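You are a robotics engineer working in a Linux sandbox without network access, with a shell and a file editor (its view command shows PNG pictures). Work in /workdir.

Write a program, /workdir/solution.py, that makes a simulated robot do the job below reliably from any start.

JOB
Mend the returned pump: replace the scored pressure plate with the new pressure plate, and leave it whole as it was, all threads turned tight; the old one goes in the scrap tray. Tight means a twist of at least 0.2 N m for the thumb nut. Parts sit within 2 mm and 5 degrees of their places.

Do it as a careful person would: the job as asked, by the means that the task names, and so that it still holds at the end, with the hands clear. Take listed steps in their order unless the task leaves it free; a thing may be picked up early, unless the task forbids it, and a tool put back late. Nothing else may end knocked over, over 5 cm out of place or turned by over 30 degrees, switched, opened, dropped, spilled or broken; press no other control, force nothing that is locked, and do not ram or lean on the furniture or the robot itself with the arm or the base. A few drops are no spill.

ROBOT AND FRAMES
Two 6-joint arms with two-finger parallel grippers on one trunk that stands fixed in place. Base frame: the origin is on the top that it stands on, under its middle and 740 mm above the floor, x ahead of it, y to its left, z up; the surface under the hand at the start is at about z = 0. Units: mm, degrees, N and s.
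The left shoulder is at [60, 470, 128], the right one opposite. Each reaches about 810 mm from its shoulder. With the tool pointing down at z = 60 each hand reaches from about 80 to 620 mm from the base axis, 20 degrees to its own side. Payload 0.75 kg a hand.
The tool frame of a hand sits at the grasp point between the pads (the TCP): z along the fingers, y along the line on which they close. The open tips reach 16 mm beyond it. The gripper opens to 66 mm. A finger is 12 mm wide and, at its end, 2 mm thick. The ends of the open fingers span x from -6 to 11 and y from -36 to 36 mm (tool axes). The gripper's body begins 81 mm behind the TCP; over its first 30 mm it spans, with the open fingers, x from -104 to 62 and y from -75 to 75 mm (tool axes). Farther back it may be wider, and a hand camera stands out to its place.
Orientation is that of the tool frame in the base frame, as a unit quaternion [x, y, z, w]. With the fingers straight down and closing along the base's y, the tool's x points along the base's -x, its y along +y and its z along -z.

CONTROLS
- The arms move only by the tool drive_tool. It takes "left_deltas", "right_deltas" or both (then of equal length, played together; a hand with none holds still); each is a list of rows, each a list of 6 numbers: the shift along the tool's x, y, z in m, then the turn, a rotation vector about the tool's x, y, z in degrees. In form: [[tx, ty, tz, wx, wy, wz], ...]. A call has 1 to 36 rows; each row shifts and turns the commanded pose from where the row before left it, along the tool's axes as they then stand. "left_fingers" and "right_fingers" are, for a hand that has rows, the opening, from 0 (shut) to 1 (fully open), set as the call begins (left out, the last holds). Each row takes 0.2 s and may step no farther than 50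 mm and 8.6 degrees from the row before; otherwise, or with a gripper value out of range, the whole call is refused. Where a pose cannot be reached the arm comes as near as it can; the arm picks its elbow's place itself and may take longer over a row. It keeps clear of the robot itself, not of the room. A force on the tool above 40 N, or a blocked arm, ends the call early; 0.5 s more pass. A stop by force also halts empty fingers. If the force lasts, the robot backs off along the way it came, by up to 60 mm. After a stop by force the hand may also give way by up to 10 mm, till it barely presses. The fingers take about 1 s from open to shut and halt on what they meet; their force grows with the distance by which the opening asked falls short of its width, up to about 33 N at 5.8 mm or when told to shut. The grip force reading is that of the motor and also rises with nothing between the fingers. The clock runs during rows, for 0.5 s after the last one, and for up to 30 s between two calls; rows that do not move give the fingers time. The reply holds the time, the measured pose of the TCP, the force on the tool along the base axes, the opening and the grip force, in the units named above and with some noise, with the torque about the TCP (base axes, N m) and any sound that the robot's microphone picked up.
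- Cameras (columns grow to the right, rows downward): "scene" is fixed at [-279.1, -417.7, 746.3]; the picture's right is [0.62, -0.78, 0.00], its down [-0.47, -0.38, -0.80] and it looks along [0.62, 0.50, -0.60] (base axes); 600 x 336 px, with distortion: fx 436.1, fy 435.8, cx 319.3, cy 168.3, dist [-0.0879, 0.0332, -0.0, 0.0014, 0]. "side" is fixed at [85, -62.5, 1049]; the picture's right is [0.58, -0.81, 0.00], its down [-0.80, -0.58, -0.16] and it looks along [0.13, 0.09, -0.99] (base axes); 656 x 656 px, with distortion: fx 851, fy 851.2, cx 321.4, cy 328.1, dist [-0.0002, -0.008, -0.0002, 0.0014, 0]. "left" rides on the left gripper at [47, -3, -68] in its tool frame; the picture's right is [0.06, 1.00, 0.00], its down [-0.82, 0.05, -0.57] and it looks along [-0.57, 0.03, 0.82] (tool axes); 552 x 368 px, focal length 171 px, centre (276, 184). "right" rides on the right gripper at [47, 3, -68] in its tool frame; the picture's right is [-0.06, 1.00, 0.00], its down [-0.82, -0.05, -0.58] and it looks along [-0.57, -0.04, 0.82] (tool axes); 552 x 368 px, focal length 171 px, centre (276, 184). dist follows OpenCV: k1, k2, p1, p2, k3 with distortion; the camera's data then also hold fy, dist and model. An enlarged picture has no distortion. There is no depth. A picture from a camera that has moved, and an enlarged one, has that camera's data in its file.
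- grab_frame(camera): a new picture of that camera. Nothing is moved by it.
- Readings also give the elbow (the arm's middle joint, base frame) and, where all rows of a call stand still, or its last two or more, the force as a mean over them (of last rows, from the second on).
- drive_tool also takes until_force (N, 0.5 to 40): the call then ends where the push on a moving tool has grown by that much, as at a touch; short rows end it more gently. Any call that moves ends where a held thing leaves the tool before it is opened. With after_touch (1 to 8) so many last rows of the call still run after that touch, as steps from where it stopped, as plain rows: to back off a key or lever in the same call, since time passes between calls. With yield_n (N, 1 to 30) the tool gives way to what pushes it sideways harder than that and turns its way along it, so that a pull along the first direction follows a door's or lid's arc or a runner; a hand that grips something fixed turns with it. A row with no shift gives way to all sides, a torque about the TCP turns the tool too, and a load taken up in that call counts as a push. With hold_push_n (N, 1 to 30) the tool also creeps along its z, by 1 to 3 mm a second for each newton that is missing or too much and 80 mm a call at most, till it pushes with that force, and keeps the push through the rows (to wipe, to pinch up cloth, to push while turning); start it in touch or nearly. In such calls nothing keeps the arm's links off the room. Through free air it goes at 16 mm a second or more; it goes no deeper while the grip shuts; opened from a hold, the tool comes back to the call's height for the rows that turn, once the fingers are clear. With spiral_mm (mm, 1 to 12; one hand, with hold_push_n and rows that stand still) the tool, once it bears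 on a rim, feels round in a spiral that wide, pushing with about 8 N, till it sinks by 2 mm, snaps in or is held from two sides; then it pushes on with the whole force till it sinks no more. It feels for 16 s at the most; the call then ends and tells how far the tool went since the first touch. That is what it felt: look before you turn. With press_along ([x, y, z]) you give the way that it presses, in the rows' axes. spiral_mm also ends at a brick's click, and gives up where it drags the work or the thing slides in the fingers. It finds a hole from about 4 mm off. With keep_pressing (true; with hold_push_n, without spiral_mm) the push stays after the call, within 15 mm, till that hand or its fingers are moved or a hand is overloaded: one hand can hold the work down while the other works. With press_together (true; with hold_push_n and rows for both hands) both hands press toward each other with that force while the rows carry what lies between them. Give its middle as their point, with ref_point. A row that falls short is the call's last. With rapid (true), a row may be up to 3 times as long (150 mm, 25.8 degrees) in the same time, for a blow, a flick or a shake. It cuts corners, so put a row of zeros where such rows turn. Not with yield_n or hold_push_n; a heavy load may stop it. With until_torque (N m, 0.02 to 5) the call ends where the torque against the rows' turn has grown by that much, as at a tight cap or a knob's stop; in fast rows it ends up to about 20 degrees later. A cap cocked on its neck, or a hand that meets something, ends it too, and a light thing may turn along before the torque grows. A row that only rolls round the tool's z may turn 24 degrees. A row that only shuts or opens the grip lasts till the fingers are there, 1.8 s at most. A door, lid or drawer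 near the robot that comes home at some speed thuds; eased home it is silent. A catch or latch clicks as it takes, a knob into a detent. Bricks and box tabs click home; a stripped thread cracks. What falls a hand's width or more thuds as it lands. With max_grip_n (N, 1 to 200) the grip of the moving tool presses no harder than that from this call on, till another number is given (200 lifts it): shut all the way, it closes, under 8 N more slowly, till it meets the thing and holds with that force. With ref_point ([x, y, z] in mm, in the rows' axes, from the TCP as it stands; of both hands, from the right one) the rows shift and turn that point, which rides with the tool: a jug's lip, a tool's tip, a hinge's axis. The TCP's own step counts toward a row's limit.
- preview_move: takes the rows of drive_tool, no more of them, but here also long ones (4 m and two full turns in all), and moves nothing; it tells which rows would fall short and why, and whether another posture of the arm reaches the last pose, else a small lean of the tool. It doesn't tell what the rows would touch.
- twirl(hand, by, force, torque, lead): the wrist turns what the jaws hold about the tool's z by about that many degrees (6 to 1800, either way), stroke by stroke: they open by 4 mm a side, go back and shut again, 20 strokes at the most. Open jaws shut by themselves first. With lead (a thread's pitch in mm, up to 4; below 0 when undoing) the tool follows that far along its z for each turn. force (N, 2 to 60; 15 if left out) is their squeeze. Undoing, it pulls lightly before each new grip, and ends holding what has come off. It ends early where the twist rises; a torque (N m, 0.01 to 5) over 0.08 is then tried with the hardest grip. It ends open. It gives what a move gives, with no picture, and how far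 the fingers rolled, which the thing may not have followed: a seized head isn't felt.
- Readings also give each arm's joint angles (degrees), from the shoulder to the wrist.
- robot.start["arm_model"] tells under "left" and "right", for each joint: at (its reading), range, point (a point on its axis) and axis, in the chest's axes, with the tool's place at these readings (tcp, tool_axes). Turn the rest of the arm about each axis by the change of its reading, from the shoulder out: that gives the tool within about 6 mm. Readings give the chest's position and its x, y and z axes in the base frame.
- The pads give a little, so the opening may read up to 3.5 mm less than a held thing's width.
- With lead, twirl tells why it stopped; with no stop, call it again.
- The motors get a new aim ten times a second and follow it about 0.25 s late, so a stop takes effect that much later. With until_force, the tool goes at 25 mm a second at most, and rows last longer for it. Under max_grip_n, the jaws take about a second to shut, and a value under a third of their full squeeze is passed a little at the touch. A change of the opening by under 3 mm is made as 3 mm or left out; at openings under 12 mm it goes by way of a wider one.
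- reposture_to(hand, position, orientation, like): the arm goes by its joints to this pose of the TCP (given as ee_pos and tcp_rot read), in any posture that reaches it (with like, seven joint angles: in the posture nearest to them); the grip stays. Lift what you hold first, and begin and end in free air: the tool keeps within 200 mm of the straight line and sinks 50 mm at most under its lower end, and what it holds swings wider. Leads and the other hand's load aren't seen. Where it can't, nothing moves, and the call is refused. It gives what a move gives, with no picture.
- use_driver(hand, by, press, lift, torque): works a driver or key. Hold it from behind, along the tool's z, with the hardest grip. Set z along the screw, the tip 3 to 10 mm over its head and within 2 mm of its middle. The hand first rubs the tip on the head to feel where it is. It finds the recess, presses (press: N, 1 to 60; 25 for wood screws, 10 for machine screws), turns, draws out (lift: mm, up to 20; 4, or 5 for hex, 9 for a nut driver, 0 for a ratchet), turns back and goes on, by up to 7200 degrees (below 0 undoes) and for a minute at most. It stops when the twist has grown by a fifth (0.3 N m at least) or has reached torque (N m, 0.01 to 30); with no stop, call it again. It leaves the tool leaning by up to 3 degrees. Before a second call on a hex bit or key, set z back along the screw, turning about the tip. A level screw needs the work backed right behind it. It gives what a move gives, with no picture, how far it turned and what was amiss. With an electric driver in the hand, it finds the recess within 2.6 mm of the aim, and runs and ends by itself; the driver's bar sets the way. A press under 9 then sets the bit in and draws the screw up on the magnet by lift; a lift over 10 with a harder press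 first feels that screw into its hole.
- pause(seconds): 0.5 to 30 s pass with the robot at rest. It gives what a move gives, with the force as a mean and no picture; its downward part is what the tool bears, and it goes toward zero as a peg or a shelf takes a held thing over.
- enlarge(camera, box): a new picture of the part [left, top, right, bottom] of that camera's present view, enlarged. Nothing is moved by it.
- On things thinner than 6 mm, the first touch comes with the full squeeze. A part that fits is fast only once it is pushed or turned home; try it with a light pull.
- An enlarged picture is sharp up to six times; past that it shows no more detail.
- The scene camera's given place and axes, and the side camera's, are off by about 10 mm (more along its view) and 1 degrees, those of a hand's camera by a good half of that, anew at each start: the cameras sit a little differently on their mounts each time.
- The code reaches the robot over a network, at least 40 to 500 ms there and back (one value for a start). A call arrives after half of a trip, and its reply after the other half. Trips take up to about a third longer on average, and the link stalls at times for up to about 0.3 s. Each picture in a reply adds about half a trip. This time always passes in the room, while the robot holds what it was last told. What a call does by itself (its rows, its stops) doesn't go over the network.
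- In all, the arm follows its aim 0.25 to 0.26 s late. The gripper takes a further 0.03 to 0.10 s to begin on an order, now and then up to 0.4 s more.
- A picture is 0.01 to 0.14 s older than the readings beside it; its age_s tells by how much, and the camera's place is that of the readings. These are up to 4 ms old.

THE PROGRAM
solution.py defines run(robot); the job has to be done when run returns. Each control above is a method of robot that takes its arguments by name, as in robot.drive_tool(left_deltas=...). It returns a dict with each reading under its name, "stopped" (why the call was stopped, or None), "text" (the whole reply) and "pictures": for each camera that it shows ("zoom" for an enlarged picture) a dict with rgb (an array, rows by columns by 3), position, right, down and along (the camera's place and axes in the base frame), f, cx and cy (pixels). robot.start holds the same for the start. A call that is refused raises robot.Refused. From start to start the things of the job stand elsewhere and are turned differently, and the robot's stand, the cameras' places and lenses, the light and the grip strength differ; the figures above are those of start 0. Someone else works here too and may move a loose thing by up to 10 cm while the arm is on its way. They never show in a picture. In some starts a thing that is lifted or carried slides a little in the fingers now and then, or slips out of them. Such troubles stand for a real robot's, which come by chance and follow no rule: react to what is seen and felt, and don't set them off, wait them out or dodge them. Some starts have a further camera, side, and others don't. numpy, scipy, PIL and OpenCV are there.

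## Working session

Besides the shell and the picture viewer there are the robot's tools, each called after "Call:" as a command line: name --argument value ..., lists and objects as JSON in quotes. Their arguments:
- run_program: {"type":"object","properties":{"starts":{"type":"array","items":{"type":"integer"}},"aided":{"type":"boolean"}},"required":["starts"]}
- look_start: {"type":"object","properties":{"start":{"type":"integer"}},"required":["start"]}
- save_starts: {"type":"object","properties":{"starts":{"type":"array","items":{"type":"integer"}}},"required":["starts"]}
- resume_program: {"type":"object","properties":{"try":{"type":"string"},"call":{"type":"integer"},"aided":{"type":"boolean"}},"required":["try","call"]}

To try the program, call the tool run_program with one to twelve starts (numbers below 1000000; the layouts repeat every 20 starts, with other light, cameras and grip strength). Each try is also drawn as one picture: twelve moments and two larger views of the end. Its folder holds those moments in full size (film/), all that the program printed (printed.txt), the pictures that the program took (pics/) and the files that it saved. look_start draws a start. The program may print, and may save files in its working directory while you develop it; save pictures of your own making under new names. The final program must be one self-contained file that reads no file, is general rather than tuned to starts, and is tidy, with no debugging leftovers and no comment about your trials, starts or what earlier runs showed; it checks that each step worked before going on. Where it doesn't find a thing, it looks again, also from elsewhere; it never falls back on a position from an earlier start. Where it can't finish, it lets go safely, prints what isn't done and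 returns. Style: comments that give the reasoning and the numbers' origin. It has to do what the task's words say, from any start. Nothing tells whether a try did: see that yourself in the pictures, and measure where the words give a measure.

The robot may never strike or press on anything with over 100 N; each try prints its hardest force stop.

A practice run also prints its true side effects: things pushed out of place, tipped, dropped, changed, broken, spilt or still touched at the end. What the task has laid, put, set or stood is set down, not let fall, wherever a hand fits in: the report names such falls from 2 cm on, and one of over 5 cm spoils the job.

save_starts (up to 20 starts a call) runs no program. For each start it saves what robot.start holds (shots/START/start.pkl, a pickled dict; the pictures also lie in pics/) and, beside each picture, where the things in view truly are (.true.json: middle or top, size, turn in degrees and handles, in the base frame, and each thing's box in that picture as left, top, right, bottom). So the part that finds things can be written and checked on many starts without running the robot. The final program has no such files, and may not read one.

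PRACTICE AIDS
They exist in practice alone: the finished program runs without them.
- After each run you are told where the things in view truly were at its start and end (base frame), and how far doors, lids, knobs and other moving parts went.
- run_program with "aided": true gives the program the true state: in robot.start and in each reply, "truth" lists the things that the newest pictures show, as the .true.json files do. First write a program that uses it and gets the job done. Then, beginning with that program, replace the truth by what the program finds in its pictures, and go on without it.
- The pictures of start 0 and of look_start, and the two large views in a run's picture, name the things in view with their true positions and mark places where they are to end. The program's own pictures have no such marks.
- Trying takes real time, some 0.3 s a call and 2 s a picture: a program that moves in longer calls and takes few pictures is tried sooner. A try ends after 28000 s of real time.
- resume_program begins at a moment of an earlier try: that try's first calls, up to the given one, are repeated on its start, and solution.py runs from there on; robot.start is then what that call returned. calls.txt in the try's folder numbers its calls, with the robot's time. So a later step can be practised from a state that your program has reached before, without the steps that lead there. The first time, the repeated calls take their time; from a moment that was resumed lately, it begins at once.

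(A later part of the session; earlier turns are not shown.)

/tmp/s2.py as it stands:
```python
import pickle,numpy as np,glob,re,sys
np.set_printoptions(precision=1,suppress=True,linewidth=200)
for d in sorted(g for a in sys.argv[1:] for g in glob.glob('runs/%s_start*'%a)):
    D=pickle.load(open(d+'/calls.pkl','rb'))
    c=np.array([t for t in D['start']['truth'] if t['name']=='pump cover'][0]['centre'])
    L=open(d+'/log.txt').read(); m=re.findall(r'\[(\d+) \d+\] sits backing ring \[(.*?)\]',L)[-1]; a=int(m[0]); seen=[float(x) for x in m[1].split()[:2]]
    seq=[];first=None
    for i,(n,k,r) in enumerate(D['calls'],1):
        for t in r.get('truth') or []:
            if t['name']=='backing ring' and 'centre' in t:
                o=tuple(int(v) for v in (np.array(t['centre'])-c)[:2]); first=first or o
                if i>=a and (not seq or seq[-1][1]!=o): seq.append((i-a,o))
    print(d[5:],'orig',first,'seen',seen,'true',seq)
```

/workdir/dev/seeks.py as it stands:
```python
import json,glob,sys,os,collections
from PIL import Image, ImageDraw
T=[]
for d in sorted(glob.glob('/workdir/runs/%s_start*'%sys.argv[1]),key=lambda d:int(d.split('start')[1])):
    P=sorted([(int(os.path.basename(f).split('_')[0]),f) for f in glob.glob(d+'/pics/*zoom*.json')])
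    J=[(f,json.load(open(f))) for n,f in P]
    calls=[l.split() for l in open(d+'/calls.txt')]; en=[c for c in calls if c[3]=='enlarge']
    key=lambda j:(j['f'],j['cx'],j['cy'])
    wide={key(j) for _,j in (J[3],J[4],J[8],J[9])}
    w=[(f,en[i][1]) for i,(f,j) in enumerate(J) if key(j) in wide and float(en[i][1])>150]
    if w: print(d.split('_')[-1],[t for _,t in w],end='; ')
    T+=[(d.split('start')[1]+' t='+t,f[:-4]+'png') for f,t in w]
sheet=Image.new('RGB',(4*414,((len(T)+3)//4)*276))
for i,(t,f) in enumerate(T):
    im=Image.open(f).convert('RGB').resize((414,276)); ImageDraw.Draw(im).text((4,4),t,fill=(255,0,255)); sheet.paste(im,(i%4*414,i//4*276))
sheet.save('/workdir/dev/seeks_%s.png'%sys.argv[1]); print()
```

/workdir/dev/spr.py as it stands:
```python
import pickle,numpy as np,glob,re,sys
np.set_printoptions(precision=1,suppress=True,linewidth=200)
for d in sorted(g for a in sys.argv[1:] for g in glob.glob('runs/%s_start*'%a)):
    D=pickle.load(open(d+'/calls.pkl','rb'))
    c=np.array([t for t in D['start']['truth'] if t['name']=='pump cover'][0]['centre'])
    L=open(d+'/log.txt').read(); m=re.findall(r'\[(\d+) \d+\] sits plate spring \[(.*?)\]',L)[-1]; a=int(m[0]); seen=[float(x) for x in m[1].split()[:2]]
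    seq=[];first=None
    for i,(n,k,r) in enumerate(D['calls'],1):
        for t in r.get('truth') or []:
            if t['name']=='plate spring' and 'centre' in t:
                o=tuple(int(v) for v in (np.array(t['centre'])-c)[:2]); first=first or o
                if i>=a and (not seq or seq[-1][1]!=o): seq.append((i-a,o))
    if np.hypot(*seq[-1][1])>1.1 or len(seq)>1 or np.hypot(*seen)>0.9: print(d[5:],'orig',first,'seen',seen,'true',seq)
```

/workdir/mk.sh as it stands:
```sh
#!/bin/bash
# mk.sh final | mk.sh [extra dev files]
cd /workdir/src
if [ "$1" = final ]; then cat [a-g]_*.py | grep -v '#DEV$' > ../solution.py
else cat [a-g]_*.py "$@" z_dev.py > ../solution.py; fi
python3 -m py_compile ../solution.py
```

```bash
cd /workdir && cp final_021.py solution.py && python3 dev/sm.py 024 | grep -v ': measure' | cut -c1-130; sed 's/    if np.hypot(\*seq.*: print/    print/' dev/spr.py > /tmp/s2.py; python3 /tmp/s2.py 024; sed -i "s/plate spring/backing ring/g" /tmp/s2.py; python3 /tmp/s2.py 024; grep -h 'sits backing' runs/024_*/log.txt
```

```text
024_start83 calls 471 unsettled 0 torque []
024_start99 calls 502 unsettled 2 torque []
  346 plate spring pump: check plate spring 0.0 [0, 0, 0, 0, 0, 0] 
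024_start102 calls 513 unsettled 0 torque []
  482 cover bench: stopped in row 33 (left hand): the held thing left the tool
024_start112 calls 450 unsettled 0 torque []
024_start113 calls 472 unsettled 0 torque []
024_start114 calls 502 unsettled 0 torque []
024_start115 calls 452 unsettled 0 torque []
024_start126 calls 483 unsettled 0 torque []
024_start102 orig (0, 0) seen [-0.3, -0.2] true [(0, (0, 0))]
024_start112 orig (0, 0) seen [0.2, -0.1] true [(0, (0, 0))]
024_start113 orig (0, 0) seen [-0.6, -0.0] true [(0, (-1, 0))]
024_start114 orig (0, 0) seen [-0.1, 0.5] true [(0, (0, 0)), (28, (-1, 1))]
024_start115 orig (0, 0) seen [-0.0, -0.1] true [(0, (0, 0))]
024_start126 orig (0, 0) seen [-0.2, 0.6] true [(0, (0, 1)), (20, (0, 0))]
024_start83 orig (0, 0) seen [-0.3, 0.2] true [(0, (0, 0))]
024_start99 orig (0, 0) seen [-0.1, 0.4] true [(0, (0, 0))]
024_start102 orig (0, 0) seen [0.2, -0.4] true [(0, (0, 0))]
024_start112 orig (0, 0) seen [0.1, -0.7] true [(0, (0, -1))]
024_start113 orig (0, 0) seen [0.1, 0.3] true [(0, (0, 0))]
024_start114 orig (0, 0) seen [-1.0, 0.5] true [(0, (-1, 1))]
024_start115 orig (0, 0) seen [-0.4, 0.3] true [(0, (0, 1))]
024_start126 orig (0, 0) seen [0.2, -0.1] true [(0, (0, 0))]
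024_start83 orig (0, 0) seen [-0.5, 0.1] true [(0, (0, 0))]
024_start99 orig (0, 0) seen [-0.5, 0.1] true [(0, (0, 0))]
[429 672] sits backing ring [ 0.2 -0.4  0.4 -0.2  0.1 -0.3]
[389 725] sits backing ring [ 0.1 -0.7  0.3 -0.1  0.2 30.1]
[401 690] sits backing ring [ 0.1  0.3  0.5 -0.   0.1  0.2]
[432 751] sits backing ring [-1.   0.5  0.5 -0.2  0.2 -0.1]
[390 676] sits backing ring [-0.4  0.3  0.8 -0.1  0.2  0.8]
[410 789] sits backing ring [ 0.2 -0.1 -0.2  0.  -0.1 -0. ]
[409 752] sits backing ring [-0.5  0.1  0.5  0.1  0.2 -0.2]
[429 764] sits backing ring [-0.5  0.1  0.6 -0.2  0.   0.3]
```

```bash
cd /workdir && ./mk.sh final && cp solution.py final_025.py && cp -r src src_025 && md5sum solution.py && grep -c 'dlog\|DEV\|truth\|open(\|pickle' solution.py; awk 'length>120' solution.py | wc -l; diff final_021.py solution.py | grep -c '^>'; ls runs | grep -E 'start(13[6-9]|14[0-7])$' | wc -l; grep -n -i -E '#.*\b(start [0-9]|trial|tried before|earlier run|runs?\b|logs?\b)' solution.py
```

```text
b33f9ca73ceb92aaaeececae8c235a24  solution.py
0
0
23
0
318:        # Colours are log ratios against the pale bench, which takes out exposure and cast.
```

Call:
run_program --starts '[136,137,138,139,140,141,142,143,144,145,146,147]'

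```text
start 136: the program ran to its end; ended at 1568 s after 983 calls; force stops 0; side effects: none; picture: runs/025_start136/film.png
truly, at the start (base frame, mm): new pressure plate middle [131.0, -6.0, 15.0], turned -44.0 degrees; pump cover middle [315.0, 150.0, 97.0], turned -90.0 degrees; thumb nut middle [315.0, 202.0, 115.0], turned -90.0 degrees; thumb nut middle [315.0, 98.0, 115.0], turned -90.0 degrees; scrap top [370.0, -140.0, 4.0], turned -90.0 degrees; scrap tray middle [370.0, -140.0, 14.0], turned -90.0 degrees; leaflet middle [573.0, 127.0, 133.0], turned -81.0 degrees
truly, at the end (base frame, mm): new pressure plate middle [315.0, 150.0, 81.0], turned 90.0 degrees; pump cover middle [315.0, 150.0, 97.0], turned -90.0 degrees; thumb nut middle [315.0, 202.0, 115.0], turned -11.0 degrees; thumb nut middle [315.0, 98.0, 115.0], turned 8.0 degrees; scored pressure plate middle [370.0, -138.0, 19.0], turned -147.0 degrees; scrap top [370.0, -140.0, 4.0], turned -90.0 degrees; scrap tray middle [370.0, -140.0, 14.0], turned -90.0 degrees
The pump is mended, and the scored plate is in the scrap tray.

start 137: the program ran to its end; ended at 1741 s after 1172 calls; force stops 0; side effects: none; picture: runs/025_start137/film.png
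truly, at the start (base frame, mm): new pressure plate middle [192.0, -94.0, 15.0], turned -104.0 degrees; pump cover middle [315.0, 50.0, 97.0], turned -90.0 degrees; thumb nut middle [315.0, 102.0, 115.0], turned -90.0 degrees; thumb nut middle [315.0, -2.0, 115.0], turned -90.0 degrees; scrap top [358.0, -126.0, 4.0], turned 79.0 degrees; scrap tray middle [358.0, -126.0, 14.0], turned 79.0 degrees; leaflet middle [589.0, 47.0, 133.0], turned -84.0 degrees
truly, at the end (base frame, mm): new pressure plate middle [315.0, 50.0, 81.0], turned -90.0 degrees; pump cover middle [315.0, 50.0, 97.0], turned -90.0 degrees; thumb nut middle [315.0, 102.0, 115.0], turned 9.0 degrees; thumb nut middle [315.0, -2.0, 115.0], turned 44.0 degrees; scored pressure plate middle [359.0, -126.0, 19.0], turned -149.0 degrees; scrap top [358.0, -126.0, 4.0], turned 79.0 degrees; scrap tray middle [358.0, -126.0, 14.0], turned 79.0 degrees
The pump is mended, and the scored plate is in the scrap tray.

start 138: the program ran to its end; ended at 2025 s after 1186 calls; force stops 0; side effects: none; picture: runs/025_start138/film.png
truly, at the start (base frame, mm): new pressure plate middle [320.0, -33.0, 15.0], turned -155.0 degrees; pump cover middle [265.0, 100.0, 97.0], turned -90.0 degrees; thumb nut middle [265.0, 152.0, 115.0], turned -90.0 degrees; thumb nut middle [265.0, 48.0, 115.0], turned -90.0 degrees; scrap top [320.0, -190.0, 4.0], turned -90.0 degrees; leaflet middle [546.0, 98.0, 133.0], turned -104.0 degrees; scrap tray middle [320.0, -190.0, 14.0], turned -90.0 degrees
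truly, at the end (base frame, mm): new pressure plate middle [265.0, 100.0, 81.0], turned -90.0 degrees; pump cover middle [266.0, 100.0, 97.0], turned -90.0 degrees; thumb nut middle [265.0, 152.0, 115.0], turned -161.0 degrees; thumb nut middle [265.0, 48.0, 115.0], turned -12.0 degrees; scored pressure plate middle [328.0, -190.0, 19.0], turned -45.0 degrees; scrap top [320.0, -190.0, 4.0], turned -90.0 degrees; scrap tray middle [320.0, -190.0, 14.0], turned -90.0 degrees; low stacking crate middle [610.0, -390.0, 55.0], turned -91.0 degrees
The pump is mended, and the scored plate is in the scrap tray.

start 139: the program ran to its end; ended at 1866 s after 1082 calls; force stops 0; side effects: none; picture: runs/025_start139/film.png
truly, at the start (base frame, mm): new pressure plate middle [177.0, -29.0, 15.0], turned 165.0 degrees; pump cover middle [315.0, 50.0, 97.0], turned -90.0 degrees; thumb nut middle [315.0, 102.0, 115.0], turned -90.0 degrees; thumb nut middle [315.0, -2.0, 115.0], turned -90.0 degrees; scrap top [381.0, -119.0, 4.0], turned -123.0 degrees; scrap tray middle [381.0, -119.0, 14.0], turned -123.0 degrees; leaflet middle [619.0, 74.0, 133.0], turned -80.0 degrees
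truly, at the end (base frame, mm): new pressure plate middle [315.0, 50.0, 81.0], turned -90.0 degrees; pump cover middle [316.0, 49.0, 97.0], turned -90.0 degrees; thumb nut middle [315.0, 102.0, 115.0], turned -3.0 degrees; thumb nut middle [315.0, -2.0, 115.0], turned 0.0 degrees; scored pressure plate middle [381.0, -118.0, 19.0], turned -149.0 degrees; scrap top [382.0, -118.0, 4.0], turned -123.0 degrees
The pump is mended, and the scored plate is in the scrap tray.

start 140: the program ran to its end; ended at 1333 s after 905 calls; force stops 0; side effects: none; picture: runs/025_start140/film.png
truly, at the start (base frame, mm): new pressure plate middle [235.0, -118.0, 15.0], turned -7.0 degrees; pump cover middle [315.0, 100.0, 97.0], turned -90.0 degrees; thumb nut middle [315.0, 152.0, 115.0], turned -90.0 degrees; thumb nut middle [315.0, 48.0, 115.0], turned -90.0 degrees; scrap top [370.0, -190.0, 4.0], turned -90.0 degrees; leaflet middle [520.0, 170.0, 133.0], turned -92.0 degrees; scrap tray middle [370.0, -190.0, 14.0], turned -90.0 degrees
truly, at the end (base frame, mm): new pressure plate middle [315.0, 100.0, 81.0], turned -90.0 degrees; pump cover middle [316.0, 100.0, 97.0], turned -90.0 degrees; thumb nut middle [315.0, 152.0, 115.0], turned -22.0 degrees; thumb nut middle [315.0, 48.0, 115.0], turned 8.0 degrees; scored pressure plate middle [369.0, -189.0, 19.0], turned -31.0 degrees; scrap top [370.0, -190.0, 4.0], turned -90.0 degrees; scrap tray middle [370.0, -190.0, 14.0], turned -90.0 degrees
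The pump is mended, and the scored plate is in the scrap tray.

start 141: the program ran to its end; ended at 2033 s after 1236 calls; force stops 0; side effects: none; picture: runs/025_start141/film.png
truly, at the start (base frame, mm): new pressure plate middle [144.0, -186.0, 15.0], turned -94.0 degrees; pump cover middle [315.0, 50.0, 97.0], turned -90.0 degrees; thumb nut middle [315.0, 102.0, 115.0], turned -90.0 degrees; thumb nut middle [315.0, -2.0, 115.0], turned -90.0 degrees; scrap top [370.0, -240.0, 4.0], turned -90.0 degrees; scrap tray middle [370.0, -240.0, 14.0], turned -90.0 degrees; leaflet middle [550.0, 62.0, 133.0], turned -99.0 degrees
truly, at the end (base frame, mm): new pressure plate middle [315.0, 50.0, 81.0], turned 90.0 degrees; pump cover middle [315.0, 50.0, 97.0], turned -90.0 degrees; thumb nut middle [315.0, 102.0, 115.0], turned 119.0 degrees; thumb nut middle [315.0, -2.0, 115.0], turned -105.0 degrees; scored pressure plate middle [369.0, -239.0, 19.0], turned -131.0 degrees; scrap top [370.0, -240.0, 4.0], turned -90.0 degrees; scrap tray middle [370.0, -240.0, 14.0], turned -90.0 degrees
The pump is mended, and the scored plate is in the scrap tray.

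start 142: the program ran to its end; ended at 1380 s after 893 calls; force stops 0; side effects: none; picture: runs/025_start142/film.png
truly, at the start (base frame, mm): new pressure plate middle [188.0, -16.0, 15.0], turned 76.0 degrees; pump cover middle [315.0, 100.0, 97.0], turned -90.0 degrees; thumb nut middle [315.0, 152.0, 115.0], turned -90.0 degrees; thumb nut middle [315.0, 48.0, 115.0], turned -90.0 degrees; scrap top [370.0, -190.0, 4.0], turned -90.0 degrees; leaflet middle [562.0, 173.0, 133.0], turned -93.0 degrees; scrap tray middle [370.0, -190.0, 14.0], turned -90.0 degrees
truly, at the end (base frame, mm): new pressure plate middle [315.0, 100.0, 81.0], turned 90.0 degrees; pump cover middle [316.0, 100.0, 97.0], turned -90.0 degrees; thumb nut middle [315.0, 152.0, 115.0], turned 17.0 degrees; thumb nut middle [315.0, 48.0, 115.0], turned 2.0 degrees; scored pressure plate middle [373.0, -188.0, 19.0], turned -149.0 degrees; scrap top [371.0, -189.0, 4.0], turned -90.0 degrees; scrap tray middle [371.0, -189.0, 14.0], turned -90.0 degrees
The pump is mended, and the scored plate is in the scrap tray.

start 143: the program ran to its end; ended at 1511 s after 953 calls; force stops 0; side effects: none; picture: runs/025_start143/film.png
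truly, at the start (base frame, mm): new pressure plate middle [158.0, 26.0, 15.0], turned -27.0 degrees; pump cover middle [315.0, 50.0, 97.0], turned -90.0 degrees; thumb nut middle [315.0, 102.0, 115.0], turned -90.0 degrees; thumb nut middle [315.0, -2.0, 115.0], turned -90.0 degrees; scrap top [370.0, -240.0, 4.0], turned -90.0 degrees; leaflet middle [520.0, 116.0, 133.0], turned -75.0 degrees; scrap tray middle [370.0, -240.0, 14.0], turned -90.0 degrees
truly, at the end (base frame, mm): new pressure plate middle [315.0, 50.0, 81.0], turned -90.0 degrees; pump cover middle [316.0, 50.0, 97.0], turned -90.0 degrees; thumb nut middle [315.0, 102.0, 115.0], turned 14.0 degrees; thumb nut middle [315.0, -2.0, 115.0], turned 1.0 degrees; scored pressure plate middle [370.0, -241.0, 19.0], turned 0.0 degrees; scrap top [370.0, -240.0, 4.0], turned -90.0 degrees; scrap tray middle [370.0, -240.0, 14.0], turned -90.0 degrees
The pump is mended, and the scored plate is in the scrap tray.

start 144: the program ran to its end; ended at 1923 s after 1030 calls; force stops 0; side effects: none; picture: runs/025_start144/film.png
truly, at the start (base frame, mm): new pressure plate middle [127.0, 76.0, 15.0], turned 106.0 degrees; pump cover middle [315.0, 150.0, 97.0], turned -90.0 degrees; thumb nut middle [315.0, 202.0, 115.0], turned -90.0 degrees; thumb nut middle [315.0, 98.0, 115.0], turned -90.0 degrees; scrap top [370.0, -140.0, 4.0], turned -90.0 degrees; leaflet middle [509.0, 197.0, 133.0], turned -88.0 degrees
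truly, at the end (base frame, mm): new pressure plate middle [315.0, 150.0, 81.0], turned 90.0 degrees; pump cover middle [316.0, 150.0, 97.0], turned -90.0 degrees; thumb nut middle [315.0, 202.0, 115.0], turned 1.0 degrees; thumb nut middle [315.0, 98.0, 115.0], turned 3.0 degrees; scored pressure plate middle [371.0, -139.0, 19.0], turned -149.0 degrees; scrap top [370.0, -140.0, 4.0], turned -90.0 degrees; scrap tray middle [370.0, -140.0, 14.0], turned -90.0 degrees; leaflet middle [509.0, 197.0, 133.0], turned -88.0 degrees
The pump is mended, and the scored plate is in the scrap tray.

start 145: the program ran to its end; ended at 1503 s after 1044 calls; force stops 0; side effects: none; picture: runs/025_start145/film.png
truly, at the start (base frame, mm): new pressure plate middle [304.0, -46.0, 15.0], turned 115.0 degrees; pump cover middle [215.0, 100.0, 97.0], turned -90.0 degrees; thumb nut middle [215.0, 152.0, 115.0], turned -90.0 degrees; thumb nut middle [215.0, 48.0, 115.0], turned -90.0 degrees; scrap top [152.0, -121.0, 4.0], turned -7.0 degrees; leaflet middle [488.0, 76.0, 133.0], turned -97.0 degrees; scrap tray middle [152.0, -121.0, 14.0], turned -7.0 degrees
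truly, at the end (base frame, mm): new pressure plate middle [215.0, 100.0, 81.0], turned -90.0 degrees; pump cover middle [216.0, 100.0, 97.0], turned -90.0 degrees; thumb nut middle [215.0, 152.0, 115.0], turned 2.0 degrees; thumb nut middle [215.0, 48.0, 115.0], turned 24.0 degrees; scored pressure plate middle [152.0, -121.0, 19.0], turned 34.0 degrees; scrap top [152.0, -121.0, 4.0], turned -7.0 degrees; low stacking crate middle [560.0, -390.0, 55.0], turned -91.0 degrees; scrap tray middle [152.0, -121.0, 14.0], turned -7.0 degrees
The pump is mended, and the scored plate is in the scrap tray.

start 146: the program ran to its end; ended at 1480 s after 915 calls; force stops 0; side effects: none; picture: runs/025_start146/film.png
truly, at the start (base frame, mm): new pressure plate middle [261.0, -124.0, 15.0], turned -8.0 degrees; pump cover middle [165.0, 0.0, 97.0], turned -90.0 degrees; thumb nut middle [165.0, 52.0, 115.0], turned -90.0 degrees; thumb nut middle [165.0, -52.0, 115.0], turned -90.0 degrees; scrap top [220.0, -290.0, 4.0], turned -90.0 degrees; low stacking crate middle [510.0, 490.0, 55.0], turned -90.0 degrees; scrap tray middle [220.0, -290.0, 14.0], turned -90.0 degrees; leaflet middle [480.0, -58.0, 133.0], turned -105.0 degrees; low stacking crate middle [510.0, -490.0, 55.0], turned -91.0 degrees
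truly, at the end (base frame, mm): new pressure plate middle [165.0, 0.0, 81.0], turned 90.0 degrees; pump cover middle [165.0, 0.0, 97.0], turned -90.0 degrees; thumb nut middle [165.0, 52.0, 115.0], turned 23.0 degrees; thumb nut middle [165.0, -52.0, 115.0], turned 116.0 degrees; scored pressure plate middle [221.0, -289.0, 19.0], turned -148.0 degrees; scrap top [220.0, -290.0, 4.0], turned -90.0 degrees; scrap tray middle [220.0, -290.0, 14.0], turned -90.0 degrees; low stacking crate middle [510.0, -490.0, 55.0], turned -91.0 degrees; low stacking crate middle [510.0, 490.0, 55.0], turned -90.0 degrees
The pump is mended, and the scored plate is in the scrap tray.

start 147: the program ran to its end; ended at 1619 s after 1020 calls; force stops 0; side effects: none; picture: runs/025_start147/film.png
truly, at the start (base frame, mm): new pressure plate middle [178.0, -71.0, 15.0], turned -33.0 degrees; pump cover middle [265.0, 100.0, 97.0], turned -90.0 degrees; thumb nut middle [265.0, 152.0, 115.0], turned -90.0 degrees; thumb nut middle [265.0, 48.0, 115.0], turned -90.0 degrees; scrap top [320.0, -190.0, 4.0], turned -90.0 degrees; leaflet middle [472.0, 147.0, 133.0], turned -75.0 degrees; scrap tray middle [320.0, -190.0, 14.0], turned -90.0 degrees; low stacking crate middle [610.0, -390.0, 55.0], turned -91.0 degrees
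truly, at the end (base frame, mm): new pressure plate middle [265.0, 100.0, 81.0], turned -90.0 degrees; pump cover middle [266.0, 100.0, 97.0], turned -90.0 degrees; thumb nut middle [265.0, 152.0, 115.0], turned 10.0 degrees; thumb nut middle [265.0, 48.0, 115.0], turned 1.0 degrees; scored pressure plate middle [320.0, -188.0, 19.0], turned -148.0 degrees; scrap top [320.0, -190.0, 4.0], turned -90.0 degrees; scrap tray middle [320.0, -190.0, 14.0], turned -90.0 degrees; low stacking crate middle [610.0, -390.0, 55.0], turned -91.0 degrees; leaflet middle [472.0, 147.0, 133.0], turned -75.0 degrees
The pump is mended, and the scored plate is in the scrap tray.
```

```bash
cd /workdir && md5sum solution.py runs/025_start147/solution.py && python3 dev/seeks.py 025 && python3 - <<'EOF'
from PIL import Image, ImageDraw
sheet=Image.new('RGB',(4*440,3*248))
for i,s in enumerate(range(136,148)):
    im=Image.open(f'/workdir/runs/025_start{s}/film.png').convert('RGB').crop((0,620,640,980)).resize((440,248),Image.LANCZOS)
    ImageDraw.Draw(im).text((4,4),str(s),fill=(255,0,255))
    sheet.paste(im,(i%4*440,i//4*248))
sheet.save('/workdir/dev/ends_025.png')
EOF
```

```text
b33f9ca73ceb92aaaeececae8c235a24  solution.py
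b33f9ca73ceb92aaaeececae8c235a24  runs/025_start147/solution.py
start136 ['703.7']; start137 ['695.1']; start138 ['256.8', '759.9']; start140 ['629.5']; start141 ['364.1']; start145 ['670.0']; start147 ['687.4', '699.1']; 
```

View /workdir/dev/ends_025.png

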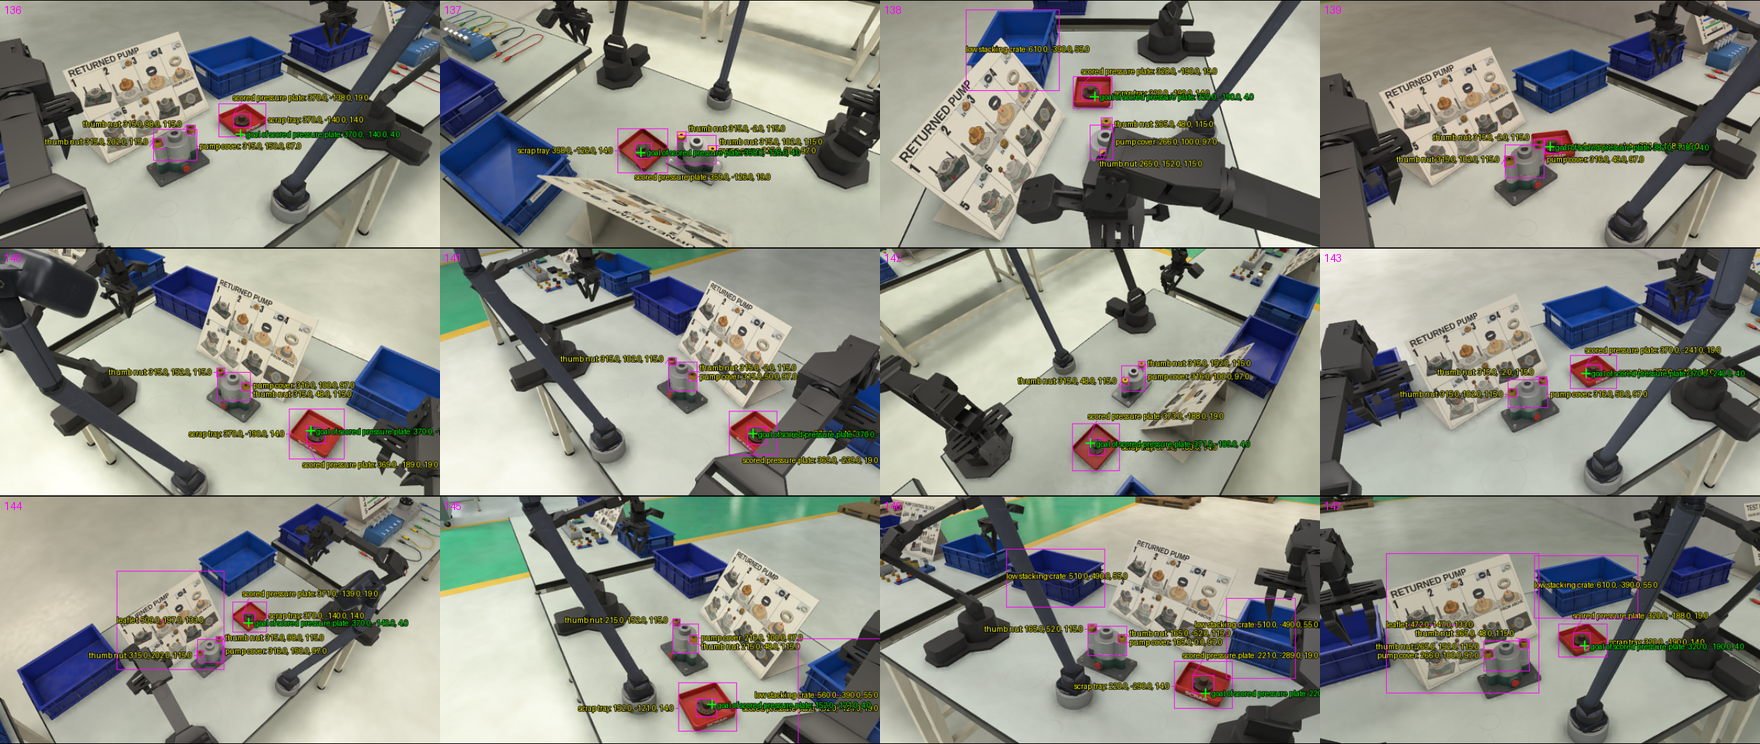

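View /workdir/dev/seeks_025.png

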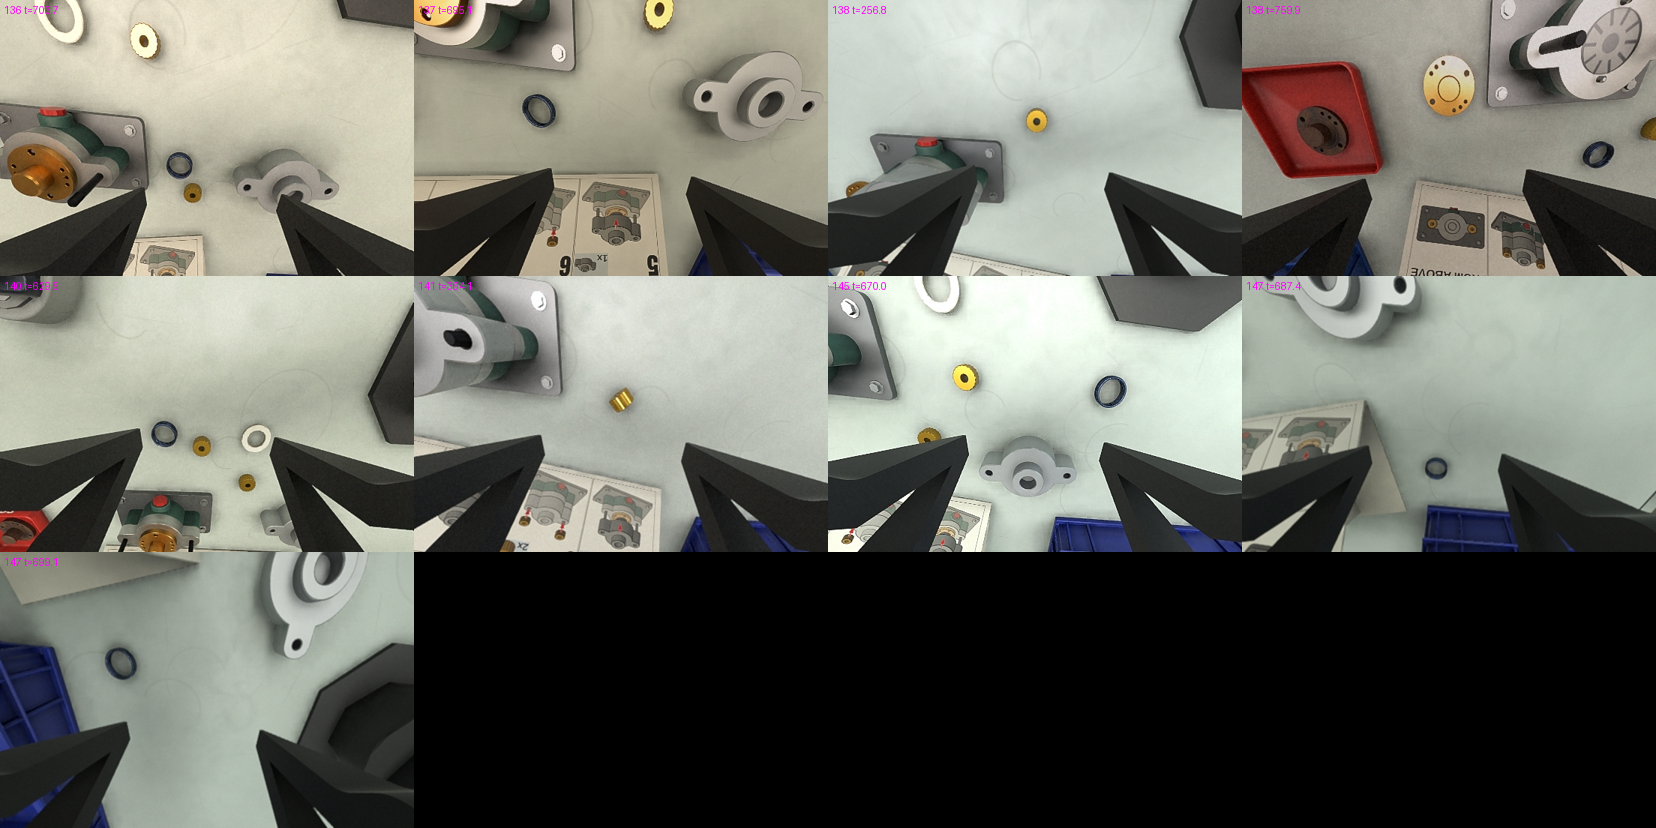

